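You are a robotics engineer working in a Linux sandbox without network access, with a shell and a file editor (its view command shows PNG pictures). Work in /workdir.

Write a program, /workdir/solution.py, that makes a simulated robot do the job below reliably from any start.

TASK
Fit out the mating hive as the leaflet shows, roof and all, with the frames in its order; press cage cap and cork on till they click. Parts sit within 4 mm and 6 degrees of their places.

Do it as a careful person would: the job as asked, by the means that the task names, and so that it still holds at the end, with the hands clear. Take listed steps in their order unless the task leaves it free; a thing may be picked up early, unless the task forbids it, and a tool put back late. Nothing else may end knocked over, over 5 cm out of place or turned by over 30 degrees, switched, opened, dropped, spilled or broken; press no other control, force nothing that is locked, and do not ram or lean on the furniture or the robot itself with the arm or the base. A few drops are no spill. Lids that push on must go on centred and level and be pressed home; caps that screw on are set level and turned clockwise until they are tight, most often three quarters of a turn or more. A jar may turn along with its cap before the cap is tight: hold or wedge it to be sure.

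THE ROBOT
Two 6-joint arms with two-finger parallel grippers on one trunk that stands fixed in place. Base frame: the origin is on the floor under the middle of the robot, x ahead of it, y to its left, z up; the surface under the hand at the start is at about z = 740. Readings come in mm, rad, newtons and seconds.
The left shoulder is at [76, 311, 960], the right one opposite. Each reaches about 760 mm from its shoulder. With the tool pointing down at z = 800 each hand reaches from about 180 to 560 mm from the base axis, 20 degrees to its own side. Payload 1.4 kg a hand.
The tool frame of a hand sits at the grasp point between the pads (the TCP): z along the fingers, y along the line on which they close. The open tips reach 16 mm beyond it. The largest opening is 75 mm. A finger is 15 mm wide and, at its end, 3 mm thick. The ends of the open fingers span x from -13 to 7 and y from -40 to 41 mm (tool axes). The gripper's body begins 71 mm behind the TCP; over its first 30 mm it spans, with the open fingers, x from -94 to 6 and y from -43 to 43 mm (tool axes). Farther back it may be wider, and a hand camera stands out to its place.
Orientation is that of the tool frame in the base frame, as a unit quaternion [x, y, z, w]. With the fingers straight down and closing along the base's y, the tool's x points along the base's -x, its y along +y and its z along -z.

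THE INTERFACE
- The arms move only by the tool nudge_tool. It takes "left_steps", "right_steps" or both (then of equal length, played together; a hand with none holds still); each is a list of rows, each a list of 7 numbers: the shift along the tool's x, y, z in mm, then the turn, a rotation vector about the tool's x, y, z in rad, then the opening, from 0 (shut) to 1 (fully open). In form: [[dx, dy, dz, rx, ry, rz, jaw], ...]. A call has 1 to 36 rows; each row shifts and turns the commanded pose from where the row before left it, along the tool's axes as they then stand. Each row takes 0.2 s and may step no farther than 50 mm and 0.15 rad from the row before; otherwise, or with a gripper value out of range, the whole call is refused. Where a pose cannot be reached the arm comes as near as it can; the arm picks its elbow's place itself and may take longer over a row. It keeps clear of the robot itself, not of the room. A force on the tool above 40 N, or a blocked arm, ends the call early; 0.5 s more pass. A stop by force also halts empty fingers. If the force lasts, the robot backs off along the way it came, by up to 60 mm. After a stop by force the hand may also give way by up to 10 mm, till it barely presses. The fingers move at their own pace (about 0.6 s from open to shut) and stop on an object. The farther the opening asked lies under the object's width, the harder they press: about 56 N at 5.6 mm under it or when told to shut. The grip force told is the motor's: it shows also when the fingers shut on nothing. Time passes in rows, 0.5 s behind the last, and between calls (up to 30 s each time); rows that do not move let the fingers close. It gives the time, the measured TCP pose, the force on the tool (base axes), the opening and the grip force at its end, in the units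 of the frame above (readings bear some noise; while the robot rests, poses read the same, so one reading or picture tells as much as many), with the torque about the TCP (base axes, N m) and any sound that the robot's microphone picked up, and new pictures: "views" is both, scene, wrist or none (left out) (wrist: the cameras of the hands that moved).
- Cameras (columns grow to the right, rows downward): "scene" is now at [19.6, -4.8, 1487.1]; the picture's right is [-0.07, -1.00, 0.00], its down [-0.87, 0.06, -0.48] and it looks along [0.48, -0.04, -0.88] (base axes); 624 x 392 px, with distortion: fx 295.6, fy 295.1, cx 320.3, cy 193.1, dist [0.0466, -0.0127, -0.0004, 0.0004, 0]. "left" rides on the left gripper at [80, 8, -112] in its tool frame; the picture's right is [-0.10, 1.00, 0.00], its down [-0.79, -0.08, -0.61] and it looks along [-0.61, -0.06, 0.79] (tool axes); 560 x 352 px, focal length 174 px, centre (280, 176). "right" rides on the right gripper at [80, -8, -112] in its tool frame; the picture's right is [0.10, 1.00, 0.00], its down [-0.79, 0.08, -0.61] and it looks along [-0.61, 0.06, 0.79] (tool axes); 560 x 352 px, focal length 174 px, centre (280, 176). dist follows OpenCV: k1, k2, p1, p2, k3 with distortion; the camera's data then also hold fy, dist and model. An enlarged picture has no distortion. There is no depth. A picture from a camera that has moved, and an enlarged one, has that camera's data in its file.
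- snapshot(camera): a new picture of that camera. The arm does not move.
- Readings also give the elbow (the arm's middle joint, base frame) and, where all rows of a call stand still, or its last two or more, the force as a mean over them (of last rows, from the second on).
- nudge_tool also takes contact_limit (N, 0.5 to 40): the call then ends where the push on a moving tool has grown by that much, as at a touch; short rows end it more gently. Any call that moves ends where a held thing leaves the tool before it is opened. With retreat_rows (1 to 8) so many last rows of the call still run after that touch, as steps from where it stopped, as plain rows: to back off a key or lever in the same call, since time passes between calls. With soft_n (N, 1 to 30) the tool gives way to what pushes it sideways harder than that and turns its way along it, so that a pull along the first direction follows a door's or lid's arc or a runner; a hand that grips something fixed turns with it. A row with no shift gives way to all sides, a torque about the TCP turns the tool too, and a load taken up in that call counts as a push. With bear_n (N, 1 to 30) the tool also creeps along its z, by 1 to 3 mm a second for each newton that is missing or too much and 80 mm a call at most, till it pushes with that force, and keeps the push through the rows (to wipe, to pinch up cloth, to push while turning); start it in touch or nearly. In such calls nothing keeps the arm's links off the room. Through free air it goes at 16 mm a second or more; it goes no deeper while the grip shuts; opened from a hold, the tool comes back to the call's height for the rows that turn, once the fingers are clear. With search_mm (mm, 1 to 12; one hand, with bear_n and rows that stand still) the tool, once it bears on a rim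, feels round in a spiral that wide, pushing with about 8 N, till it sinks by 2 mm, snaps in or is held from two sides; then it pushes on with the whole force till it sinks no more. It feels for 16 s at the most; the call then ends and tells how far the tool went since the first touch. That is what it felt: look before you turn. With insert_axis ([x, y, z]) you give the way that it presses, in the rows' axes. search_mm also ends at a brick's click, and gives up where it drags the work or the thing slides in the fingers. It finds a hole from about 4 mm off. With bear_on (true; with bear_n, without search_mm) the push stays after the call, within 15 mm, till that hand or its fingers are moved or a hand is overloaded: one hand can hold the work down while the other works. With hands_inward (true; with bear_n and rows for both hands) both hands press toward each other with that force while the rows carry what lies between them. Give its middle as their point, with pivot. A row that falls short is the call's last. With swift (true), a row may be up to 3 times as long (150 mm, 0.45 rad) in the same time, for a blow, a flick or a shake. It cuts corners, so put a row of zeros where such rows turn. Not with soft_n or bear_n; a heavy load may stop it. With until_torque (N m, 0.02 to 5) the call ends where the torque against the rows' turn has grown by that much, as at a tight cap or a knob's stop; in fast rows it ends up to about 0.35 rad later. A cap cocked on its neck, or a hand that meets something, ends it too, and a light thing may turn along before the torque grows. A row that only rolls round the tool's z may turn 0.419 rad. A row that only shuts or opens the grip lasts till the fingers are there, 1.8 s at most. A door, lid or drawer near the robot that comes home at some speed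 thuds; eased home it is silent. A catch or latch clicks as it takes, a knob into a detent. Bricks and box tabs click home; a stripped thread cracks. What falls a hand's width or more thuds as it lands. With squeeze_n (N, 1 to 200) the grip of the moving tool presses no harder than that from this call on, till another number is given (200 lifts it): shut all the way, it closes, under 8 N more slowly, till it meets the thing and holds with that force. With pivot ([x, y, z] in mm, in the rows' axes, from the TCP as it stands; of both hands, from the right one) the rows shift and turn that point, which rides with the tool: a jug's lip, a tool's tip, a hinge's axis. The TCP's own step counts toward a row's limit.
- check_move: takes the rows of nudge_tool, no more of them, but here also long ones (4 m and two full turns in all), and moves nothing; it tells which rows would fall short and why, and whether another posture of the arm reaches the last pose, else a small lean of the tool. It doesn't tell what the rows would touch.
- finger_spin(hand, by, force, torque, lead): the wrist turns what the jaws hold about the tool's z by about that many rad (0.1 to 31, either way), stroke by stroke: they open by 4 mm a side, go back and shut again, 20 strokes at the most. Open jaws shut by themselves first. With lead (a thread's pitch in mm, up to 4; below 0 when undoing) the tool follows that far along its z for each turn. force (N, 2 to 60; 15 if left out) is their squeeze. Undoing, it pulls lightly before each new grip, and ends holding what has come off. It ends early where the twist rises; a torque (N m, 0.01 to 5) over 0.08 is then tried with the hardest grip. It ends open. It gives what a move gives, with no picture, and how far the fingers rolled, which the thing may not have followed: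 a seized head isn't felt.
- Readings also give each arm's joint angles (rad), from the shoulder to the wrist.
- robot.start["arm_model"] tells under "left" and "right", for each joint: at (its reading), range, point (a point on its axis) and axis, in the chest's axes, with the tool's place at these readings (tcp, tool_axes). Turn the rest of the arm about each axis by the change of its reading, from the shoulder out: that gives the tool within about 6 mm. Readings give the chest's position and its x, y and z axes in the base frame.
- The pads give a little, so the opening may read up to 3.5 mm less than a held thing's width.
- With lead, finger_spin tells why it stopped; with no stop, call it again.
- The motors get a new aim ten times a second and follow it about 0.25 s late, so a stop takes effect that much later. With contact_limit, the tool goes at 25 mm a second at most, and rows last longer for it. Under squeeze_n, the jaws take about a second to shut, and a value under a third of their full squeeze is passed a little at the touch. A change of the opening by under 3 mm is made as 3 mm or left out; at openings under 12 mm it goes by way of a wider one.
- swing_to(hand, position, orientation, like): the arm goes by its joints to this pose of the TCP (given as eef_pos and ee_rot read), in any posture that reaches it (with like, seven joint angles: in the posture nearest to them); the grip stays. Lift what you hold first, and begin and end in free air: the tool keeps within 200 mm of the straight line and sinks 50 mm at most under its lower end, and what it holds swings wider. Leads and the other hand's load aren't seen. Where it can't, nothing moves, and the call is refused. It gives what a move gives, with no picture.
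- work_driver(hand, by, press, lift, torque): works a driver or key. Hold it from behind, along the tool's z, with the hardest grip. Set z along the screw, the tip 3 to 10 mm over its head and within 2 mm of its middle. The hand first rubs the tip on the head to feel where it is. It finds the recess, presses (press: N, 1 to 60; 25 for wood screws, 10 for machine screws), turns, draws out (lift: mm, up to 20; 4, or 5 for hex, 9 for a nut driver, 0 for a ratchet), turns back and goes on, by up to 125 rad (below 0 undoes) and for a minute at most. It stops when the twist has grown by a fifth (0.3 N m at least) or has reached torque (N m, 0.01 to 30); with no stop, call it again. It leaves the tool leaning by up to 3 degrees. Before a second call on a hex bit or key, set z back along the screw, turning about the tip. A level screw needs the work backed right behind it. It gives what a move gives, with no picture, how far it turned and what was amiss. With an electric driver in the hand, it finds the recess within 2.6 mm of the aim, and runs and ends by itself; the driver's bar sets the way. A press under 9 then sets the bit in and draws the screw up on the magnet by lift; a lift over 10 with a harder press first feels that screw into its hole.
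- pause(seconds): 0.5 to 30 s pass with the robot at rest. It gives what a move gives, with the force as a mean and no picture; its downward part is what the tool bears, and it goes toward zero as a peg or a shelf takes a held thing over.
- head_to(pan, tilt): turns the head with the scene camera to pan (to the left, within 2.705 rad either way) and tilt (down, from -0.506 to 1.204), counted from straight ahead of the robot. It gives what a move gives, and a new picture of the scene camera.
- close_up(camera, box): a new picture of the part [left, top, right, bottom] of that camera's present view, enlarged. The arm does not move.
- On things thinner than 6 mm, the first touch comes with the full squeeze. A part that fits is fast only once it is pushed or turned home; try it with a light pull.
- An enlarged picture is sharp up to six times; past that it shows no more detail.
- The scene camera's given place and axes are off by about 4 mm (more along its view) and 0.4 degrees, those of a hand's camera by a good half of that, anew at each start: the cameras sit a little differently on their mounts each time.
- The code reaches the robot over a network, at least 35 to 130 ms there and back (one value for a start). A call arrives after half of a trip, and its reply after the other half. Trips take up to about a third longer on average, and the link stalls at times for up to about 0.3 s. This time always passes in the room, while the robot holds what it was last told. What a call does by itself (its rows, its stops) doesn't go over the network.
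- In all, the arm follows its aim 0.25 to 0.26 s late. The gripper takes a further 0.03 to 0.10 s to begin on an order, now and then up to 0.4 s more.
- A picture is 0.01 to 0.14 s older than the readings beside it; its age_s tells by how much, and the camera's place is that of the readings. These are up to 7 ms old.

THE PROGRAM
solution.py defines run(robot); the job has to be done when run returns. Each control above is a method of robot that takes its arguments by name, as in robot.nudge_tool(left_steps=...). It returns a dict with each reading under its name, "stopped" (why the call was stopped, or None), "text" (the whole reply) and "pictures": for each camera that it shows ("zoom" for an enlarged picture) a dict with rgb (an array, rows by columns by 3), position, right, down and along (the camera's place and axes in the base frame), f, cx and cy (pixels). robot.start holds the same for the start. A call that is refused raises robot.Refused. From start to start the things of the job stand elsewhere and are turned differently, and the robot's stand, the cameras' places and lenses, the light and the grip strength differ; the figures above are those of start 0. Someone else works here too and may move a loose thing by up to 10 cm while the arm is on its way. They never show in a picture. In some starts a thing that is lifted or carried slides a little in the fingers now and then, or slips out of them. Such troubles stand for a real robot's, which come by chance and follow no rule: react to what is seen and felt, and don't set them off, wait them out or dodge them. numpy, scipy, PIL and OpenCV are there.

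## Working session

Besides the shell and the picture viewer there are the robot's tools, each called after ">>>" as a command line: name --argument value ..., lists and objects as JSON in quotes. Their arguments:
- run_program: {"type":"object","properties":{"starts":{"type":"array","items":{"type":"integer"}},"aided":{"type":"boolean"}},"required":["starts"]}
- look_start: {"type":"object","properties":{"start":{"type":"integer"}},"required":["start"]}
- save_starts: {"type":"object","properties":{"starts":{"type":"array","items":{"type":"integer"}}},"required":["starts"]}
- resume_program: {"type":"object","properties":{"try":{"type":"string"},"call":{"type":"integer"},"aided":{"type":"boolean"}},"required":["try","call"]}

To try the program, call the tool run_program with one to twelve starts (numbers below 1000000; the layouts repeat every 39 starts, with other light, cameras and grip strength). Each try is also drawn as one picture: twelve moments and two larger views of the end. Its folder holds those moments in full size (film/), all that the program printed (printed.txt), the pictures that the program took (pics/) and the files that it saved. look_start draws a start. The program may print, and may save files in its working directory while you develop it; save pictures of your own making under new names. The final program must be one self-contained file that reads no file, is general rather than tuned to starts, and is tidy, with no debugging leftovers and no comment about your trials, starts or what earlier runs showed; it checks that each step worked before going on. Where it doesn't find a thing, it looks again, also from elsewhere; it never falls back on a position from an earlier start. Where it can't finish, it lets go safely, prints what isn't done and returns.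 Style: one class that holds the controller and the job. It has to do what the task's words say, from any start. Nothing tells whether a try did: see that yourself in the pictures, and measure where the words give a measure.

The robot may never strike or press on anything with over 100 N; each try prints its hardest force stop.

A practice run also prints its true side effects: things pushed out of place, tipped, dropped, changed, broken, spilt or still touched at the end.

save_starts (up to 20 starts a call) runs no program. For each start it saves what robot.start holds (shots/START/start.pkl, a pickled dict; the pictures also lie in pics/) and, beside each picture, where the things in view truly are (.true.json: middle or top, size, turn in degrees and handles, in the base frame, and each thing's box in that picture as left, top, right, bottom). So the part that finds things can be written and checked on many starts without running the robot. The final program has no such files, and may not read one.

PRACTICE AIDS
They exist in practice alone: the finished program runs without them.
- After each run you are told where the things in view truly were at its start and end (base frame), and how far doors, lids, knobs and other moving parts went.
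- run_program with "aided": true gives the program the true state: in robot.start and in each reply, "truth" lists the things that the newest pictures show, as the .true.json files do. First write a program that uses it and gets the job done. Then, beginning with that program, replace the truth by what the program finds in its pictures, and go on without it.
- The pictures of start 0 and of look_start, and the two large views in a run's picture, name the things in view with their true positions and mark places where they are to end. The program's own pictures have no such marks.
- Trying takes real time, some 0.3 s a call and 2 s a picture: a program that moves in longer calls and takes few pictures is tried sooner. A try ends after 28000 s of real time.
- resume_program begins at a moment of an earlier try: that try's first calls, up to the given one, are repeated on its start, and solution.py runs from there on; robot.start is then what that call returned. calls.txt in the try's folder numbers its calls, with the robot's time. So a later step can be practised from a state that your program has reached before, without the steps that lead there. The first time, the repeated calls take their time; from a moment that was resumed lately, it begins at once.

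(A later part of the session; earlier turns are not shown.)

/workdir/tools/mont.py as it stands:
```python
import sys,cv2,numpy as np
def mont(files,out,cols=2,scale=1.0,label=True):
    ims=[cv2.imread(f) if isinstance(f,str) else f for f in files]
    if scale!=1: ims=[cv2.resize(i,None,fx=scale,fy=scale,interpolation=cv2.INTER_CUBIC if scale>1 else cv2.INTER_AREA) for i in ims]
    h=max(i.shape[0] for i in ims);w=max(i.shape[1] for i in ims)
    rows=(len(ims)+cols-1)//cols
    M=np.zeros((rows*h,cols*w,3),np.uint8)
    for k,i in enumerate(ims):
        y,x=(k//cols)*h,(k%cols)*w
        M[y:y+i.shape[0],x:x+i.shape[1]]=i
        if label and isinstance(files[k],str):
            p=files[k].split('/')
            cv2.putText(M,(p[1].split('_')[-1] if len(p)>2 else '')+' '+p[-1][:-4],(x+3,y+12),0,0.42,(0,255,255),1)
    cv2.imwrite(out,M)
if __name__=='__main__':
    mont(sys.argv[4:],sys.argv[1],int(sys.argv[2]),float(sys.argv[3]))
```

```bash
cd /workdir; cat src/73_survey.py src/75_handle.py src/77_slide.py
```

```text
    # ------------------------------------------------------------ surveying

    def overview(self):
        """Views of the whole table from the head: a sharp one, stitched from enlarged parts, and a wide one."""
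        for arm in self.arms.values():
            self.park(arm)
        if self.head:
            picture = self.order("snapshot", camera="scene")["pictures"]["scene"]
        else:
            picture = self.order("head_to", pan=0, tilt=0.95)["pictures"]["scene"]
        wide = view_of(picture, self.head.at if self.head else camera_pose(picture), self.blind_balls())
        pixels = project(wide, OVERVIEW)[0].clip(0, wide.size)
        tile = np.ceil((np.ptp(pixels, axis=0) / [24, 10]).max()) * np.array([8, 5])
        first = (pixels.min(0) + pixels.max(0) - tile * [3, 2]).clip(0, 2 * (wide.size - tile * [3, 2])) // 2
        tiles = [self.order("close_up", camera="scene", box=np.r_[corner, corner + tile].astype(int).tolist())["pictures"]["zoom"]
                 for corner in first + tile * list(product(range(3), range(2)))]
        sharp = view_of(stitch(tiles), wide.at, wide.blind)
        sharp.table = wide.table = balance(sharp, TABLE_TONE)
        self.head = wide
        return sharp, wide

    def align(self, view):
        """Fits the head's pose and the things to each other; their sizes tell how the head stands to the table."""
        wanted = [thing for thing in self.things.values() if thing.kind != "leaflet" and not thing.base]
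        play = [(self.riders(thing), on_table(thing, 15, 3 * DEG)[1]) for thing in wanted]
        play.append(([view], freedoms(view.at, [3, 3, 5, 0.4 * DEG, 0.4 * DEG, 0.4 * DEG])))
        fit([view], list(self.things.values()), wanted, play, (2, 2, 2))
        self.head.at = view.at

    def seek(self, names, views, least, attitudes=rests_of):
        """Searches views for missing things and keeps those that earn some credit, best first; gives the doubtful finds.

        A lost thing may lie in any of its attitudes near where it was last.
        """
        finds = {name: find(views, self.obstacles(), KINDS[name]) for name in names if name not in self.things}
        for name in finds.keys() & self.lost.keys():
            if not finds[name] or credit(finds[name].proof) < SURE:
                finds[name] = best_of([finds[name], search(views, self.obstacles(), KINDS[name], attitudes(KINDS[name]),
                                                           self.lost[name].at[:2, 3], (170, 170), fallen=True)])
        doubtful = []
        for name, thing in sorted(((n, t) for n, t in finds.items() if t), key=lambda entry: -credit(entry[1].proof)):
            if credit(thing.proof) > least and fits_in(thing.kind, thing.at, self.obstacles(), 6):
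                thing.name, self.things[name] = name, thing
                self.lost.pop(name, None)
            else:
                thing.name = name
                doubtful.append(thing)
        return doubtful

    def peek(self, points, needs, arms):
        """Looks from the best of some hands at the neediest points; gives a wide view and an enlarged one."""
        best = max((choose_viewpoint(arm, points, needs, self.obstacles(), self.dice) for arm in arms), key=lambda v: v.merit)
        self.travel(best.arm, best.tool)
        if not best.arm.calibrated:
            self.look(best.arm)
        wide = self.look(best.arm).views[0]
        gains = needs * sharpness(wide, self.obstacles(), points)
        centre = points[np.argmax((np.linalg.norm(points[:, None] - points, axis=2) < 100) @ gains)]
        return [wide, self.hand_view(best.arm, around(pose(centre), 110))]

    def recheck(self, view):
        """Follows the loose things that have slid, and forgets those that should show but don't."""
        for thing in self.obstacles():
            if thing.base or thing.kind == "leaflet" or proof([view], self.obstacles(), thing).share < 0.5:
                continue
            before = thing.at
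            result = fit([view], self.obstacles(), [thing], [(self.riders(thing), on_table(thing, 4, 2 * DEG)[1])])
            if support(result, thing) < 0.3:
                self.shift(thing, before)
            if thing.kind in ("box", *CLEARING) and credit(proof([view], self.obstacles(), thing)) < FAIR:
                if self.refind(thing, [view], 125) < 0.15 and thing.kind != "box":
                    self.forget(thing)

    def worth_a_look(self, unseen, doubtful, uncalibrated):
        """Points that the next look should show, and how much each is needed."""
        marks = [(thing.at[:3, 3] + 1.02 * (corner - thing.at[:3, 3]), 0.3 * uncalibrated)
                 for thing in self.obstacles() for corner in corners_of(thing)[:8]]
        marks += [(corners_of(thing).max(0) * Z + middle_of(thing) * [1, 1, 0], 60 * credit(thing.proof)) for thing in doubtful]
        spots = np.c_[TABLE_SPOTS, heights_at(TABLE_SPOTS, self.obstacles()) + 10]
        needs = (spots[:, 2] < TABLE + 15) * (0.1 if self.lost else 1.0)
        for heap in self.lost.values():
            needs += 3 * np.exp(-((TABLE_SPOTS - heap.at[:2, 3]) ** 2).sum(1) / 120 ** 2)
        return np.array([*spots, *(point for point, _ in marks)]), np.r_[needs * unseen, [need for _, need in marks]]

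    def survey(self):
        """Looks over the table, from the head and then from the hands, till every part is found."""
        sharp, wide = self.overview()
        self.recheck(sharp)
        views, unseen, first = [sharp], np.ones(len(TABLE_SPOTS)), self.ground is None
        for turn in range(9):
            doubtful = self.seek(list(self.lost), views, SURE + 0.1 * (not turn) - 0.03 * turn, leanings if turn % 3 == 2 else rests_of)
            for name in LARGE:
                if name not in self.lost and (name != "feeder" or "rack" in self.things) and (first or name in PARTS):
                    doubtful += self.seek([name], views + [wide] * (name == "leaflet"), FAIR - 0.02 * turn)
            if first and not turn:
                self.align(sharp)
            doubtful += self.seek([name for name in SMALL if name not in self.lost], views, SURE - 0.025 * turn)
            missing = [name for name in (KINDS if first and turn < 4 else PARTS) if name not in self.things]
            uncalibrated = [arm for arm in self.arms.values() if not arm.calibrated]
            if not missing and not uncalibrated:
                if first:
                    self.ground = ConvexHull(np.concatenate([corners_of(thing)[:, :2] for thing in self.obstacles()])).equations
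                return True
            for thing in doubtful if turn > 1 else ():
                if thing.name in SMALL and (first or thing.name not in self.lost):
                    self.lost[thing.name] = body("heap", pose((*middle_of(thing)[:2], TABLE)))
            points, needs = self.worth_a_look(unseen, doubtful, bool(uncalibrated))
            if not turn:
                unseen *= 1 - 0.9 * sharpness(sharp, self.obstacles(), points[:len(unseen)])
                points, needs = self.worth_a_look(unseen, doubtful, bool(uncalibrated))
            views[1:] = self.peek(points, needs, uncalibrated or self.arms.values())
            unseen *= 1 - 0.9 * sharpness(views[-1], self.obstacles(), points[:len(unseen)])
        raise RuntimeError("nothing is seen of the " + ", ".join(missing))

    # ------------------------------------------------------------ taking and putting

    def pinch(self, thing, move):
        """Brings the fingers round a thing and shuts them."""
        arm, self.at_hand = self.arms[move.hand], (thing.kind, move.tool)
        self.travel(arm, thing.at @ move.tool @ BACKING[-1], move.openings[0])
        self.sight(arm, thing)
        weights = miss_weights((thing.at @ move.tool)[:3, 2], 0.7, 25)
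        self.glide(arm, [thing.at @ move.tool @ BACKING[2]])
        self.settle(arm, thing.at @ move.tool @ BACKING[2], 8 * Z, weights, 2.5, 2)
        self.sight(arm, thing, focus=around(thing.at @ move.tool, 45))
        goal = thing.at @ move.tool
        self.settle(arm, goal @ BACKING[2], 8 * Z, weights, 1.6, 4)
        for target in (goal @ BACKING[1], goal):
            self.glide(arm, [target], 6, no_loads)
            if (inverse(target) @ tool_of(arm))[2, 3] < -7:
                raise RuntimeError(f"the fingers met something by the {thing.name}")
        self.settle(arm, goal, 8 * Z, weights, 1.6, 3)
        self.set_jaws(arm, 0)
        if abs(arm.opening - move.width + 1) > min(3.5, move.width / 2 + 0.5):
            raise RuntimeError(f"the {thing.name} isn't between the fingers")
        return arm

    def take(self, thing, move):
        """Grasps a thing and lifts it clear."""
        arm = self.pinch(thing, move)
        off = inverse(tool_of(arm)) @ thing.at @ move.tool
        for rider in self.riders(thing):
            rider.base = None
        arm.held, arm.width, arm.origin, arm.way_out = thing, arm.opening, move, []
        arm.grip = arm.first_grip = pose(off[:3, 3] * [1, 0, 1], turn_of(off) * Y) @ inverse(move.tool)
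        if len(move.leave) > 1:
            self.glide(arm, pose(move.leave[1:, :3, 3] - move.leave[0, :3, 3]) @ tool_of(arm))
        return arm

    def let_go(self, arm, opening):
        """Opens the fingers and draws them back."""
        self.relax(arm)
        arm.held = None
        self.set_jaws(arm, opening)
        arm.sag = np.zeros(6)
        back = tool_of(arm) @ BACKING
        balls = carry_balls(back, hand_balls(arm.hand, arm.opening))
        margins = np.minimum(gaps(balls, self.obstacles(), 2.0).min(1), off_robot(balls) - 8)
        free = np.minimum.accumulate((solve(arm.hand, back)[1] > -0.03) & (margins > margins[0] - 3))
        if free[1]:
            self.glide(arm, back[free][1:])

    def feed(self, arm, at, point, lag=5.5):
        """Brings the held thing to a pose in short strides; tells whether a point of it got there unhindered."""
        goal, point = at @ inverse(arm.grip), carry(arm.grip, point)
        way = carry(goal, point) - carry(tool_of(arm), point)
        count = int(np.linalg.norm(way) / 14) + 1
        for left in np.arange(count)[::-1] / count:
            target = pose(-left * way) @ goal
            self.glide(arm, [target], 5, no_loads)
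            if (carry(target, point) - carry(tool_of(arm), point)) @ unit(way) > lag:
                return False
        return True

    def press(self, arm, force, till_click):
        """Pushes with the fingers, harder and harder up to a force."""
        for newtons in np.arange(np.linalg.norm(force), 0, -7)[::-1]:
            if till_click and clicked(self.heard):
                break
            wrench = wrench_at(tool_of(arm)[:3, 3], newtons * unit(force))
            aim = arm.q + arm.sag + give(arm.hand, arm.q + offsets_of(arm), wrench)
            self.nudge(arm, [(arm.aim + aim) / 2, aim, aim])

    def set_down(self, arm, way, opening):
        """Puts the held thing on the table."""
        thing = arm.held
        self.travel(arm, way[-1] @ inverse(arm.grip))
        self.look(arm)
        self.glide(arm, [way[1] @ inverse(arm.grip)], 8)
        self.settle(arm, way[1] @ inverse(arm.grip), carry(arm.grip, thing.shape.middle), miss_weights(Z, 0.5, 60), 2, 3)
        self.feed(arm, pose(-2.5 * Z) @ way[0], thing.shape.middle)
        self.let_go(arm, opening)
        thing.at = pose((middle_of(thing) - carry(way[0], thing.shape.middle)) * [1, 1, 0]) @ way[0]
        self.sight(arm, thing)

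    def insert(self, arm, part, way, gates, engaged):
        """Brings the held part in along its way (in its base's axes); where it catches, it is drawn back and aimed anew."""
        thing, base = arm.held, self.things[part.base]
        inward = unit(way[0, :3, 3] - way[1, :3, 3])
        aside = np.array([X, np.cross(inward, X)])
        weights = miss_weights(base.at[:3, :3] @ inward, 0.35, max(np.linalg.norm(thing.shape.half[:2]), 25))
        covers = np.linalg.norm(thing.shape.half) > 120

        def line_up(at, point, within):
            """Looks and corrects till a point of the part stays where a pose in the base's axes wants it."""
            for turn in range(4):
                miss = correction(arm, base.at @ at @ inverse(arm.grip), carry(arm.grip, point), weights)[0]
                if turn and miss < 1.3 * within:
                    break
                self.settle(arm, base.at @ at @ inverse(arm.grip), carry(arm.grip, point), weights, within if turn else 2.5)
                if turn < 3:
                    self.look(arm, np.r_[corners_of(thing), around(thing.at @ pose(point), 40)], unsure=base, with_head=covers)

        self.heard, arm.way_out = "", base.at @ way
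        for gate in sorted(gates, reverse=True):
            point, beyond = gates[gate], max([other for other in gates if other < gate], default=0)
            for attempt in range(8):
                dither = pose(1.1 * attempt ** 0.5 * np.array([np.cos(2.4 * attempt), np.sin(2.4 * attempt)]) @ aside)
                if attempt or not engaged:
                    self.glide(arm, [base.at @ dither @ way[gate] @ inverse(arm.grip)], 8, no_loads)
                    line_up(dither @ way[gate], point, 1.6 if covers or beyond else 1.0)
                else:
                    squared = base.at @ way[0]
                    squared[:3, 3] += carry(thing.at, point) - carry(squared, point)
                    self.glide(arm, [squared @ inverse(arm.grip)], 4, no_loads)
                if self.feed(arm, base.at @ (way[beyond] if beyond else pose(1.5 * inward) @ dither @ way[0]), point, part.lag):
                    break
            else:
                raise RuntimeError(f"the {thing.name} doesn't go in")
        if np.allclose(way[0, :3, 3], part.seat[:3, 3], atol=1):
            self.press(arm, base.at[:3, :3] @ inward * part.push, part.push == CLICKING_PUSH)
        if clicked(self.heard):
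            self.clicked.add(part.name)

    # ------------------------------------------------------------ sliding

    def drag(self, thing, route):
        """Pinches a thing and slides it along as much of a route as one hold allows."""
        stroke = choose_stroke(thing.kind, route, self.obstacles(thing))
        if not stroke:
            raise RuntimeError(f"no hand can slide the {thing.name}")
        arm = self.pinch(thing, stroke)
        grip = inverse(tool_of(arm)) @ thing.at
        try:
            self.glide(arm, stroke.join[1:] @ inverse(grip), 8,
                       lambda tools: drag_loads(thing.kind, tools @ grip, carry(tools, 10 * Z)))
        finally:
            at = tool_of(arm) @ grip
            self.shift(thing, pose((*at[:2, 3], TABLE), heading(at) * Z))
        self.let_go(arm, stroke.openings[1])
        self.sight(arm, thing)

    def shove(self, thing, stroke):
        """Moves a thing with a stroke of the shut fingers."""
        arm, direction = self.arms[stroke.hand], unit(stroke.shift)
        way, change = inverse(thing.at) @ stroke.way, inverse(thing.at) @ stroke.poses[0, -1]
        above = pose(8 * Z * stroke.bearing)
        self.travel(arm, above @ stroke.way[0] @ BACKING[-1], 0)
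        self.sight(arm, thing)
        way = thing.at @ way
        self.glide(arm, [above @ way[0] @ BACKING[1]], 8)
        self.settle(arm, above @ way[0] @ BACKING[1], 12 * Z, miss_weights(Z, 1, 15), 2, 3)
        self.glide(arm, [above @ way[0], way[0]], 5, no_loads)
        force = RUBS.get(thing.kind, 0.3) * direction + stroke.bearing * BEARING * (0.6 * direction - Z)
        self.glide(arm, way[1:], 6, lambda tools: wrench_at(carry(tools, 12 * Z), force))
        start, thing.at = thing.at, thing.at @ change
        self.relax(arm)
        self.glide(arm, above @ pose(-5 * direction * (not stroke.bearing)) @ tool_of(arm) @ BACKING[[0, 1, 3]])
        result = self.look(arm, unsure=thing, guesses=between(start, thing.at, [0.75, 0.5, 0]))
        if support(result, thing) < WELL_BORNE + 0.15:
            self.refind(thing, result.views, 70)
```

```bash
cd /workdir; cat src/78_job.py src/79_run.py; cat tools/mock.py; cat tools/all.sh; nproc
```

```text
    # ------------------------------------------------------------ the job

    def stops_for(self, thing, kept_clear=(), rests=1):
        """Ways to set a thing down, in its first few rests, that leave the floor before the entrance free."""
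        apron = [body("apron", self.things["box"].at)] * (not self.things["guard"].base)
        return [way for rest in rests_of(thing.kind)[:rests]
                for way in free_stops(thing.kind, rest, self.obstacles(thing), [*apron, *kept_clear], self.ground)]

    def plan(self, thing, goals, ignored=()):
        """The moves that take a thing to one of some ways, were some other things gone; None if there are none."""
        obstacles, upright = self.obstacles(thing, *ignored), thing.at[2, :3] @ rests_of(thing.kind)[0][2, :3] > 0.9
        return choose_moves(grasps_of(thing.kind), lifting_way(thing.kind, thing.at, obstacles), goals,
                            partial(self.stops_for, thing, rests=1 if upright else 4), obstacles)

    def plan_shove(self, thing, goals, ignored=()):
        """A stroke toward where a hand can take a thing, best with a grasp that suits its only goal; None if none helps."""
        grasps, obstacles = grasps_of(thing.kind), self.obstacles(thing, *ignored)
        choices = [np.tile(np.isfinite(rough_costs(grasps, turned_about(thing))).any((0, 1)), (2, 1))]
        if len(goals) == 1:
            balls = carry_balls(goals[0][0] @ grasps.tools, hand_balls("left", grasps.widths + 9))
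            suited = np.isfinite(rough_costs(grasps, goals)[0]) & (gaps(balls, obstacles).min(1) > 1)
            choices.append(choices[0] & np.repeat(suited.reshape(2, -1, grasps.alike).any(2), grasps.alike, axis=1))
        return next(filter(None, (choose_shove(thing, useful, obstacles, self.dice) for useful in choices if useful.any())), None)

    def move_to_stop(self, thing, move):
        self.set_down(self.take(thing, move), move.join, move.openings[1])

    def clear_away(self, thing, kept_clear, staying):
        """Takes a loose thing a step toward a place where it is out of the way; tells whether it could."""
        if thing.kind == "box":
            stand = choose_stand(self.things, self.ground, kept_clear)
            return len(stand.route) > 1 and self.move_box(stand, staying)
        stops = self.stops_for(thing, kept_clear) or self.stops_for(thing, kept_clear[-2:])
        moves = self.plan(thing, stops)
        if moves:
            self.move_to_stop(thing, moves[0])
        return bool(moves) or self.unblock(thing, stops, staying)

    def unblock(self, thing, goals, staying):
        """Shoves a thing that no hand can bring to its goals, or clears away what keeps the hand off; tells whether it could."""
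        ends = np.array([[*middle_of(thing), 0], *[[*way[-1, :3, 3], 0] for way in goals if len(goals) == 1]])
        near = [other for other in self.obstacles(thing, *staying) if not other.base and gaps(ends, [other], 240.0).min() < 240]
        loose = sorted((other for other in near if other.kind in CLEARING), key=lambda other: -CLEARING[other.kind])
        boxes = [other for other in near if other.kind == "box"]
        for planner, ignored in ((self.plan_shove, []), (self.plan, loose), (self.plan_shove, loose),
                                 (self.plan, boxes and boxes + loose), (self.plan_shove, boxes and boxes + loose)):
            found = (ignored or planner == self.plan_shove and ignored is not boxes) and planner(thing, goals, ignored)
            if not found:
                continue
            for other in ignored:
                fewer = [kept for kept in ignored if kept is not other]
                without = fewer and planner(thing, goals, fewer)
                ignored, found = (fewer, without) if without else (ignored, found)
            if not ignored:
                self.shove(thing, found)
                return True
            if len(staying) < 3 and any(self.clear_away(other, lanes_of(thing, found), [*staying, thing]) for other in ignored[::-1]):
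                return True
        return False

    def shut_in(self, stand):
        """The loose parts that no hand could take, were the box at the end of its route."""
        fixed = [thing for thing in self.obstacles() if thing.name not in PARTS]
        for part in STEPS:
            thing = self.things[part.name]
            if not thing.base and part.kind in CLEARING and self.fetched.count(part.name) < 4:
                hold = partial(best_hold, grasps_of(part.kind), lifting_way(part.kind, thing.at, fixed))
                if not hold([*fixed, body("box", stand.route[-1])]) and (CLEARING[part.kind] < 20 or hold(fixed)):
                    yield thing

    def move_box(self, stand, staying, fetched=()):
        """Clears one thing out of the box's way, or else slides the box along its route; tells whether it could."""
        kept_clear = [body("box", at) for at in stand.route] + [body("apron", stand.route[-1])]
        for thing in [*stand.blockers, *fetched]:
            self.fetched.append(thing.name)
            blocks = any(thing is other for other in stand.blockers)
            if self.clear_away(thing, kept_clear, [*staying, *[self.things["box"]] * blocks]):
                return True
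        if len(stand.route) > 1 and not stand.blockers:
            self.drag(self.things["box"], smoothed(stand.route))
            return True
        return False

    def place_box(self):
        """Turns and slides the box toward where the arms can work on it; tells whether it already stands there."""
        stand = choose_stand(self.things, self.ground)
        if self.move_box(stand, [], list(self.shut_in(stand))):
            return False
        if stand.blockers:
            raise RuntimeError(f"the {stand.blockers[0].name} is in the box's way")
        return True

    def is_fitted(self, part):
        thing = self.things[part.name]
        shift, turn = off_seat(part.kind, thing.at, self.things[part.base].at @ part.seat)
        return (np.linalg.norm(shift[:2]) < 3.2 and abs(shift[2]) < 4.5 and np.linalg.norm(turn) < 5 * DEG
                and (part.push < CLICKING_PUSH or part.name in self.clicked))

    def fit_part(self, part):
        """Takes a part a step toward its seat; tells whether it is there."""
        thing, base = self.things[part.name], self.things[part.base]
        seat, gate = base.at @ part.seat, min(part.gates)
        (shift, turn), outward = off_seat(part.kind, thing.at, seat), part.way[gate, :3, 3] - part.seat[:3, 3]
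        engaged = (np.linalg.norm(turn) < 22 * DEG and np.linalg.norm(np.cross(shift, unit(outward))) < 13
                   and np.linalg.norm(shift) < np.linalg.norm(outward) + 8)
        if engaged:
            way, gates = np.array([part.seat, pose(part.way[gate, :3, 3])]), {1: part.gates[gate]}
            moves = choose_moves(grasps_of(part.kind), thing.at[None], [base.at @ way], list, self.obstacles(thing))
        else:
            way, gates = part.way, part.gates
            moves = self.plan(thing, [base.at @ way])
        if not moves or len(moves) > 1:
            if moves:
                self.move_to_stop(thing, moves[0])
            elif not self.unblock(thing, [base.at @ way], [self.things["box"]]) and (self.things["crown board"].base or self.place_box()):
                raise RuntimeError(f"no hand can bring the {part.name} to its place")
            return False
        way = inverse(base.at) @ moves[0].join
        arm = self.take(thing, moves[0])
        if not engaged:
            self.travel(arm, base.at @ way[-1] @ inverse(arm.grip))
            self.sight(arm, base, with_head=np.linalg.norm(thing.shape.half) > 120)
            self.glide(arm, base.at @ way[:max(gates):-1] @ inverse(arm.grip))
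        self.insert(arm, part, way, gates, engaged)
        self.let_go(arm, moves[0].openings[1])
        return self.inspect(arm, part)

    def inspect(self, arm, part):
        """Looks at a part that has just been put; tells whether it sits right."""
        thing, base = self.things[part.name], self.things[part.base]
        seats = base.at @ part.seat @ likenesses(part.kind)
        seat = seats[np.linalg.norm(turn_of(seats @ inverse(thing.at)), axis=1).argmin()]
        result = self.look(arm, np.r_[corners_of(thing), around(seat, 30)], loose=thing, guesses=[seat],
                           with_head=np.linalg.norm(thing.shape.half) > 120)
        if support(result, thing) < 0.25:
            self.forget(thing)
            raise RuntimeError(f"the {part.name} doesn't show at its place")
        if not self.is_fitted(part):
            return False
        shift, turn = off_seat(part.kind, thing.at, base.at @ part.seat)
        thing.at, thing.base = base.at @ part.seat @ pose(shift * [1, 1, 0], turn * Z), part.base
        return True

    # ------------------------------------------------------------ getting out of trouble

    def free_hand(self, arm):
        """Puts back what a hand still holds, or else opens it, and parks it."""
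        if arm.parked:
            return
        self.relax(arm)
        if arm.held and arm.opening > max(arm.width - 4, 1.5) and len(arm.origin.leave) > 1:
            way, arm.way_out = arm.way_out, []
            if len(way):
                outer = way[np.linalg.norm((way - way[0])[:, :3, 3], axis=1) > np.linalg.norm((arm.held.at - way[0])[:3, 3])]
                self.glide(arm, np.r_[outer[:-1], way[-1:]] @ inverse(arm.grip), 8, no_loads)
            self.set_down(arm, arm.origin.leave, arm.origin.openings[0])
        else:
            if arm.held and len(arm.origin.leave) > 1:
                self.forget(arm.held)
            self.let_go(arm, max(arm.jaw, arm.opening + 10))
        self.park(arm)

    def persist(self, action):
        """Repeats an action till it tells that its aim is met, recovering from troubles; tells whether it was met."""
        troubles, shaken = 0, False
        for _ in range(24):
            try:
                if shaken:
                    for arm in self.arms.values():
                        self.free_hand(arm)
                    self.survey()
                    shaken = False
                if action():
                    return True
            except RuntimeError as trouble:
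                print(f"Trouble: {trouble}.")
                if self.at_hand:
                    shun(*self.at_hand)
                troubles, shaken, self.at_hand = troubles + 1, True, None
                if troubles > 7:
                    break
        return False

    def give_up(self):
        """Leaves both hands empty and clear, as far as that can be done."""
        for arm, _ in product(self.arms.values(), range(3)):
            try:
                self.free_hand(arm)
            except RuntimeError as trouble:
                print(f"Trouble: {trouble}.")

    def run(self):
        stages = [("find the parts", self.survey), ("place the box", self.place_box),
                  *[(f"fit the {part.name}", partial(self.fit_part, part)) for part in STEPS]]
        while stages and self.persist(stages[0][1]):
            stages.pop(0)
        self.give_up()
        print("Not done: " + ", ".join(name for name, _ in stages) + "." if stages else "The hive is fitted out.")


def run(robot):
    HiveFitter(robot).run()
"planning-only run of the whole job with ideal arms"
from data import *
import traceback
START=pickle.load(open('/workdir/shots/0/start.pkl','rb'))
class Fake: start=START
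class Mock(HiveFitter):
    def __init__(s,W,verbose=False):
        super().__init__(Fake); s.things=W; s.ground=ConvexHull(np.concatenate([corners_of(t)[:,:2] for t in W.values()])).equations
        for a in s.arms.values(): a.q=a.aim=solve(a.hand,PARKING[a.hand])[0]; a.parked=True
        s.ev=[]; s.v=verbose; s.rows=0; s.nl=0; s.width=0; s.target=None
    def say(s,t):
        s.ev.append(t)
        if s.v: print('  ',t,flush=True)
    def survey(s): return True
    def relax(s,arm): pass
    def drive(s,arm,path,speed,loads=None):
        P=paced(arm.hand,np.r_[[arm.q],path],speed); s.rows+=len(P)+4; T=forward(arm.hand,P)
        balls=np.concatenate([carry_balls(T,hand_balls(arm.hand,arm.opening)),arm_balls(arm.hand,P)[:,3:]],1)
        for o in s.obstacles(arm.held,s.target):
            g=gaps(balls,[o]).min()
            if g<-.5: s.say('HIT(%s %.0f)'%(o.name,g))
        if over_table(balls).min()<-2: s.say('HIT(table %.0f)'%over_table(balls).min())
        arm.q=arm.aim=P[-1]; arm.parked=False; arm.opening=arm.jaw if arm.jaw else arm.opening
        if arm.held: arm.held.at=tool_of(arm)@arm.grip
    def settle(s,arm,goal,point,weights,within,tries=5):
        q,r=solve(arm.hand,goal)
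        if r<0: s.say('UNREACH')
        arm.q=q; s.rows+=10
        if arm.held: arm.held.at=tool_of(arm)@arm.grip
    def set_jaws(s,arm,o): arm.jaw=min(o,75); arm.opening=arm.jaw or s.width-1; s.rows+=5
    def press(s,*a): s.heard='snap'; s.rows+=20
    def look(s,arm,*a,**k): s.nl+=1; return Record(borne={n:(1,100) for n in s.things},views=[])
    def pinch(s,thing,move): s.width=move.width; s.target=thing; return super().pinch(thing,move)
    def drag(s,thing,route): s.say('drag(%s)'%thing.name[:5]); super().drag(thing,route)
    def shove(s,thing,st): s.say('%s(%s,%s%.0f,%.0f)'%('draw' if st.bearing else 'shove',thing.name[:5],st.hand[0],np.linalg.norm(st.shift),diff(thing.at,st.poses[0,-1])[5])); s.target=thing; s.arms[st.hand].opening=0; super().shove(thing,st)
    def move_to_stop(s,thing,m): s.say('stop(%s,%s%.0f)'%(thing.name[:5],m.hand[0],m.cost)); super().move_to_stop(thing,m)
    def insert(s,arm,part,way,gates,engaged):
        s.say('%s:%s%.0f'%(part.name[:3],arm.hand[0],arm.origin.cost)); super().insert(arm,part,way,gates,engaged); s.eng=engaged
    def inspect(s,arm,part):
        th=s.things[part.name]; seat=s.things[part.base].at@part.seat
        if part.name!='guard' or s.eng:
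            c=seat@likenesses(part.kind); th.at=c[np.linalg.norm(turn_of(c@inverse(th.at)),axis=1).argmin()]
        return super().inspect(arm,part)
    def persist(s,action):
        for _ in range(20):
            try:
                if action(): return True
            except RuntimeError as e: s.say('FAIL(%s)'%e); return False
        s.say('FAIL(loop)')
def failed(k):
    m=Mock(layouts()[k],True)
    for n,(kind,at,base) in pickle.load(open('/tmp/f/%d.pkl'%k,'rb')).items(): m.things[n].at,m.things[n].base=at,base
    return m
if __name__=='__main__':
    import io,contextlib
    for k in map(int,sys.argv[1:]):
        t=time.time(); m=Mock(layouts()[k],not os.environ.get('QUIET'))
        try:
            with contextlib.redirect_stdout(sys.stdout if m.v else io.StringIO()): m.run()
        except Exception: m.say(traceback.format_exc())
        if any('FAIL' in e for e in m.ev):
            from top import top
            os.makedirs('/tmp/f',exist_ok=True); pickle.dump({n:(t.kind,t.at,t.base) for n,t in m.things.items()},open('/tmp/f/%d.pkl'%k,'wb'))
            cv2.imwrite('/tmp/f/%d.png'%k,top(m.things.values(),k=.42,title='%d %s'%(k,m.ev[-1][:60])))
        print(k,'%.0fs sim%.0f looks%d'%(time.time()-t,m.rows*.2,m.nl),' '.join(m.ev),flush=True)
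#!/bin/bash
# all.sh script out starts...
export OMP_NUM_THREADS=1; s=$1; o=$2; shift 2; rm -f $o
echo "$@" | tr ' ' '\n' | xargs -P 2 -I{} sh -c "QUIET=1 python3 /workdir/tools/$s {} >> $o 2>&1"
sort -n $o -o $o
2
```

```bash
cd /workdir; cat tools/data.py; cat dev/hooks.py; cat build.py; cat tools/top.py; ls runs | tail -5; ls shots | wc -l
```

```text
import sys; sys.path[:0]=['/workdir/dev','/workdir/tools']
import pickle,glob,json,time,os
import hive
from hive import *
from mont import mont
np.set_printoptions(precision=2,suppress=True,linewidth=170)
KIND={'hive box':'box','mouse guard':'guard','frame feeder':'feeder','feeder float':'float','queen cage':'cage','cage cap':'cap','feed cork':'cork','hive roof':'roof','frame rack':'rack'}
def true_body(t):
    k=KIND.get(t['name'],t['name'])
    if k not in SHAPES: return None
    S=SHAPES[k]; R=spin(Z,t['yaw']*DEG)@spin(X,t['tilt']*DEG if k=='guard' else 0)
    at=pose(t['centre'])@R@pose(-S.middle)
    if k=='leaflet': return body(k,pose(np.r_[t['centre'][:2],740])@spin(Z,t['yaw']*DEG)@pose([0,-3.5,0],[-26.8*DEG,0,0]))
    if t['tilt']==0: at[2,3]=t['foot_top_z'][0]
    elif k=='guard' and t['tilt']==60: at[2,3]-=carry(at,S.hull)[:,2].min()-740
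    return body(k,at)
def true_bodies(lists):
    out=[]
    for L in lists:
        for t in L or []:
            b=true_body(t)
            if b is None: continue
            if any(o.kind==b.kind and (b.kind!='brood frame' or np.linalg.norm(o.at[:3,3]-b.at[:3,3])<15) for o in out): continue
            if any(o.kind==b.kind for o in out): b.name+=' 2'
            out.append(b)
    return out
def shots_truth(s): return [json.load(open(f))['things'] for f in glob.glob(f'/workdir/shots/{s%39}/pics/*.true.json')]
def load_pic(f):
    p={k:(np.array(v) if isinstance(v,list) else v) for k,v in json.load(open(f[:-4]+'.json')).items()}; p['rgb']=cv2.imread(f)[...,::-1].copy(); return p
SETS={int(d.split('start')[1]):d for d in sorted(glob.glob('/workdir/runs/010_*')+glob.glob('/workdir/runs/013_*'))}
def load(s):
    d=SETS[s]; f=d+'/data.pkl'; D=pickle.load(open(f,'rb')) if os.path.exists(f) else dict(wrist=[],scene=dict(truth=[]))
    D['mosaic']=stitch([load_pic(d+'/pics/%03d_zoom.png'%k) for k in range(4,10)])
    D['bodies']=true_bodies([D['scene']['truth']]+shots_truth(s)+[w[2]['truth'] for w in D['wrist']]+[D.get('leaf',{}).get('truth')])
    return D
def read(r,h):
    return pose(r[h+'_eef_pos'],Rotation.from_quat(r[h+'_ee_rot']).as_rotvec())
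def diff(A,B): return np.r_[B[:3,3]-A[:3,3],turn_of(B@inverse(A))/DEG]
def draw(v,bodies,wanted=None,k=1,col=(255,255,0),crop=None):
    im=cv2.resize(v.image[...,::-1].clip(0,255).astype(np.uint8),None,fx=k,fy=k,interpolation=cv2.INTER_CUBIC)
    if not bodies: return im
    px=(outline(v,bodies,wanted or bodies,300).pixels+0.5)*k-0.5
    for u in px.round().astype(int): im[u[1]:u[1]+1,u[0]:u[0]+1]=col
    if crop and len(px):
        lo=np.maximum(px.min(0)-crop,0).astype(int); hi=(px.max(0)+crop).astype(int); im=im[lo[1]:hi[1],lo[0]:hi[0]]
    return im
FLAT=lambda b,s=3,a=1.5:freedoms(pose(b.at[:3,3]),[s,s,0,0,0,a*DEG])
def fitted_views(s,D=None):
    D=D or load(s); HF=pickle.load(open('/workdir/dev/headfit.pkl','rb')); WF=pickle.load(open('/workdir/dev/wristfit.pkl','rb'))
    B=[body(k,at,n) for k,n,at in HF[s][1]]; V=[view_of(D['mosaic'],HF[s][0])]; V[0].cam='scene'
    for (h,T,r),w in zip(D['wrist'],WF[s] if s!=12 else []):
        V.append(view_of(r['pictures'][h],w[3],carry_balls(w[2],hand_balls(h,75))+[0,0,0,3])); V[-1].cam=h
    for v in V: v.table=balance(v,TABLE_TONE)
    return B,V
def rays_of(v,px): return unit(np.c_[(px-v.centre)/v.f,np.ones(len(px))])@v.at[:3,:3].T

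def layout(s):
    B=true_bodies(shots_truth(s)) if s not in SETS else load(s)['bodies']
    W={b.name.replace('brood frame 2','second brood frame'):b for b in B}
    for n,b in W.items(): b.name=n
    return W
def layouts():
    f='/workdir/dev/layouts.pkl'
    if not os.path.exists(f): pickle.dump([{n:(b.kind,b.at) for n,b in layout(s).items()} for s in range(39)],open(f,'wb'))
    return [{n:body(k,at,n) for n,(k,at) in L.items()} for L in pickle.load(open(f,'rb'))]
import pickle, time, traceback, json
np.set_printoptions(precision=1,suppress=True,linewidth=200)
KIND={'hive box':'box','mouse guard':'guard','frame feeder':'feeder','feeder float':'float','queen cage':'cage','cage cap':'cap','feed cork':'cork','hive roof':'roof','frame rack':'rack'}
def dd(A,B): return np.r_[B[:3,3]-A[:3,3],turn_of(B@inverse(A))/DEG]
def V(v,p=1): return '['+' '.join(('%.*f'%(p,x)).replace('-0.0','0').replace('.0','') if p else '%d'%round(x) for x in v)+']'
class Dev(HiveFitter):
    def __init__(s,robot):
        s.f=open('log.txt','w'); s.log=[]; s.t=0; s.n=0; s.truth=[]; s.t0=time.time(); s.looks=[]; s.np=0; s.alltruth={}
        super().__init__(robot)
    def say(s,*a): print('%d|%.0f'%(s.n,s.t),*a,file=s.f,flush=True)
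    def state(s):
        return dict(things={n:(t.kind,t.at,t.base) for n,t in s.things.items()},ground=s.ground,lost=dict(s.lost),clicked=set(s.clicked),head=s.head and Record(**{**vars(s.head),'image':None}),
            arms={h:{**vars(a),'held':a.held and a.held.name,'lens':None,'origin':a.origin} for h,a in s.arms.items()},n=s.n,t=s.t)
    def restore(s,S):
        s.things={n:Record(**{**vars(body(k,at,n)),'base':b}) for n,(k,at,b) in S['things'].items()}; s.ground,s.clicked,s.head,s.n=S['ground'],S['clicked'],S['head'],S['n']
        for h,a in S['arms'].items(): vars(s.arms[h]).update({**a,'lens':s.arms[h].lens,'held':a['held'] and s.things[a['held']]})
    def order(s,control,**k):
        s.n+=1
        try: r=super().order(control,**k)
        except RuntimeError: s.n-=1; raise
        s.t=r.get('time_s',s.t); s.reply=r
        extra=[l for l in r.get('text','').split('\n') if l and not l.startswith(('time_s','left_','right_','chest','head pan','left joints','right joints','stops so far'))]
        if r.get('stopped') or (extra and control not in('snapshot','close_up','head_to')): s.say('   !',control,r.get('stopped'),extra)
        if r.get('truth') is not None and r.get('pictures'):
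            s.truth=r['truth']
            for t in s.truth: s.alltruth[t['name']+(str(np.round(np.array(t['centre'])/15)) if t['name']=='brood frame' else '')]=t
        s.log.append((s.n,control,{h:(a.aim,a.q,a.opening,a.held and a.held.name,a.sag,a.slack,r.get(h+'_contact_force'),r.get(h+'_ft_torque')) for h,a in s.arms.items()},s.t))
        return r
    def force(s,arm): return V(s.reply.get(arm.hand+'_contact_force',[0]),0)
    def true_rel(s,thing,truth=None):
        "estimate minus truth of a thing's middle, relative to the box where it is seen"
        def T(th):
            c=[t for t in truth or s.truth or [] if KIND.get(t['name'],t['name'])==th.kind]
            return min(c,key=lambda t:np.linalg.norm(t['centre']-middle_of(th))) if c else None
        t=T(thing)
        if not t: return ''
        e=middle_of(thing)-t['centre']; b=s.things.get('box'); tb=b and T(b); out='err'+V(e); tilt=np.arccos(thing.at[2,2].clip(-1,1))/DEG
        if t['tilt'] or tilt>2: out+=' tilt %s/%.0f'%(t['tilt'],tilt)
        if tb and thing is not b:
            eb=middle_of(b)-tb['centre']; loc=(np.array(t['centre'])-tb['centre'])@spin(Z,tb['yaw']*DEG)[:3,:3]+b.shape.middle-thing.shape.middle
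            if np.linalg.norm(loc[:2])<150: out='rel'+V((e-eb)@b.at[:3,:3])+out[out.index(']')+1:]+' TRUE%s y%.0f'%(V(loc),wrap((t['yaw']-tb['yaw'])*DEG)/DEG)
        return out
    def look(s,arm,focus=None,unsure=None,loose=None,guesses=(),with_head=False):
        e0=tool_of(arm); g0=arm.grip if arm.held else None; pre=s.state(); t=time.time()
        r=super().look(arm,focus,unsure,loose,guesses,with_head); ch=[t for t in [arm.held,unsure,loose] if t]
        s.looks.append(dict(n=s.n,hand=arm.hand,pre=pre,post=s.state(),unsure=unsure and unsure.name,loose=loose and loose.name,guesses=guesses,views=[Record(**{**vars(v),'image':None}) for v in r.views],truth=s.truth))
        s.say('  look',arm.hand[0],V(dd(e0,tool_of(arm))),'' if g0 is None else 'grip'+V(dd(pose(),inverse(arm.grip)@g0)),'%.2f'%support(r),' ; '.join('%s %.2f %s'%(t.name[:5],support(r,t),s.true_rel(t)) for t in ch))
        return r
    def settle(s,arm,goal,point,weights,within,tries=5):
        m0=correction(arm,goal,point,weights)[0]; n=s.n; super().settle(arm,goal,point,weights,within,tries)
        if s.n>n: s.say('  settle %.1f>%.1f/%d'%(m0,correction(arm,goal,point,weights)[0],s.n-n))
    def pinch(s,thing,move):
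        s.say('PINCH',thing.name,move.hand,'cost %.1f'%move.cost,'open',V(move.openings,0),'tool',V(move.tool[:3,3],0),'z',V((thing.at@move.tool)[:3,2]*10,0),'at',V(middle_of(thing),0))
        try: return super().pinch(thing,move)
        finally: s.say('  opening',s.arms[move.hand].opening)
    def feed(s,arm,at,point,lag=5.5):
        ok=super().feed(arm,at,point,lag); s.say('  feed',ok,V(dd(at,arm.held.at)),s.force(arm)); return ok
    def press(s,arm,force,till):
        a=tool_of(arm); super().press(arm,force,till); s.say('  press',V(dd(a,tool_of(arm))),s.force(arm),s.heard)
    def drag(s,thing,route): s.say('DRAG',thing.name,V(dd(route[0],route[-1]),0)); super().drag(thing,route)
    def shove(s,thing,st): s.say('SHOVE',thing.name,st.hand,'bearing'*st.bearing,V(middle_of(body(thing.kind,st.poses[0,-1]))-middle_of(thing),0),V(dd(thing.at,st.poses[0,-1])[5:],0)); a=thing.at; m=middle_of(thing); super().shove(thing,st); s.say('  shoved',V(middle_of(thing)-m,0),V(dd(a,thing.at)[5:],0))
    def move_to_stop(s,thing,m): s.say('STOP',thing.name,V(m.join[0,:3,3],0)); super().move_to_stop(thing,m)
    def refind(s,thing,views,reach): a=thing.at; c=super().refind(thing,views,reach); s.say('  refind',thing.name,'%.2f'%c,V(dd(a,thing.at),0),s.true_rel(thing)); return c
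    def inspect(s,arm,part):
        ok=super().inspect(arm,part); sh,tu=off_seat(part.kind,s.things[part.name].at,s.things[part.base].at@part.seat); s.say('RESULT',part.name,ok,V(sh),V(tu/DEG)); return ok
    def seek(s,names,views,least,*a):
        had=set(s.things); d=super().seek(names,views,least,*a); T=list(s.alltruth.values())
        new=[t for n,t in s.things.items() if n not in had]
        if new or d: s.say('  seek',' ; '.join('%s%s %.2f %s'%('?'*any(t is o for o in d),t.name[:9],credit(t.proof),s.true_rel(t,T)) for t in new+d))
        return d
    def survey(s):
        s.say('SURVEY'); first=not s.head; ok=super().survey()
        if first: s.leaf()
        return ok
    def leaf(s):
        if 'leaflet' in s.things:
            p=s.order('close_up',camera='scene',box=box_around(s.head,corners_of(s.things['leaflet']),2,6))['pictures']['zoom']; cv2.imwrite('leaf.png',p['rgb'][...,::-1])
    def persist(s,action):
        def logged():
            pickle.dump(s.state(),open('state%d.pkl'%s.n,'wb'))
            try: return action()
            except RuntimeError as e: s.say('TROUBLE',e); raise
        return super().persist(logged)
    def close(s):
        pickle.dump(dict(log=s.log,looks=s.looks),open('data.pkl','wb')); s.say('real %.0f cpu %.0f'%(time.time()-s.t0,time.process_time()))
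def main(robot,job):
    d=Dev(robot)
    try: job(d)
    except Exception: d.say(traceback.format_exc()); print('CRASH',traceback.format_exc()[-300:])
    finally: d.close()
import glob,sys
text=''.join(open(f).read() for f in sorted(glob.glob('/workdir/src/*.py')))
open('/workdir/dev/hive.py','w').write(text)
if len(sys.argv)>1:
    open('/workdir/solution.py','w').write(text+''.join('\n\n'+open('/workdir/dev/'+a+'.py').read() for a in sys.argv[1:] if a!='clean'))
from data import *
def top(things,extra=(),balls=(),k=.7,title=''):
    im=np.full((int(760*k),int(1400*k),3),235,np.uint8); P=lambda p:np.c_[(700-p[:,1])*k,(860-p[:,0])*k].round().astype(np.int32)
    col={'yellow':(60,190,210),'wood':(130,180,210),'ply':(150,190,215),'oak':(90,130,170),'dark':(50,60,80),'green':(60,140,40),'white':(255,255,255),'red':(30,30,220),'steel':(150,150,150),'zinc':(160,150,140),'paper':(250,250,250),'lemon':(0,240,240),'orange':(0,130,250),'brown':(30,60,100),'cork':(120,160,200),'comb':(30,80,120),'table':(200,200,255),'black':(0,0,0)}
    names=list(COLOURS); items=[(carry(t.at,p.corners),col[names[p.paint]]) for t in [*things,*extra] for p in t.shape.pieces]
    for c,co in sorted(items,key=lambda e:e[0][:,2].max()):
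        h=cv2.convexHull(P(c)); cv2.fillConvexPoly(im,h,co); cv2.polylines(im,[h],True,(0,0,0),1)
    for b in np.reshape(balls,(-1,4)): cv2.circle(im,tuple(map(int,P(b[None])[0])),max(1,int(b[3]*k)),(255,0,0),1)
    for h in HANDS:
        for r in (520,690): cv2.circle(im,tuple(map(int,P(shoulder(h)[None])[0])),int(r*k),(180,180,180),1)
    cv2.putText(im,title,(5,15),0,.5,(0,0,0)); return im
023_start5
024_start13
024_start15
024_start27
024_start30
40
```

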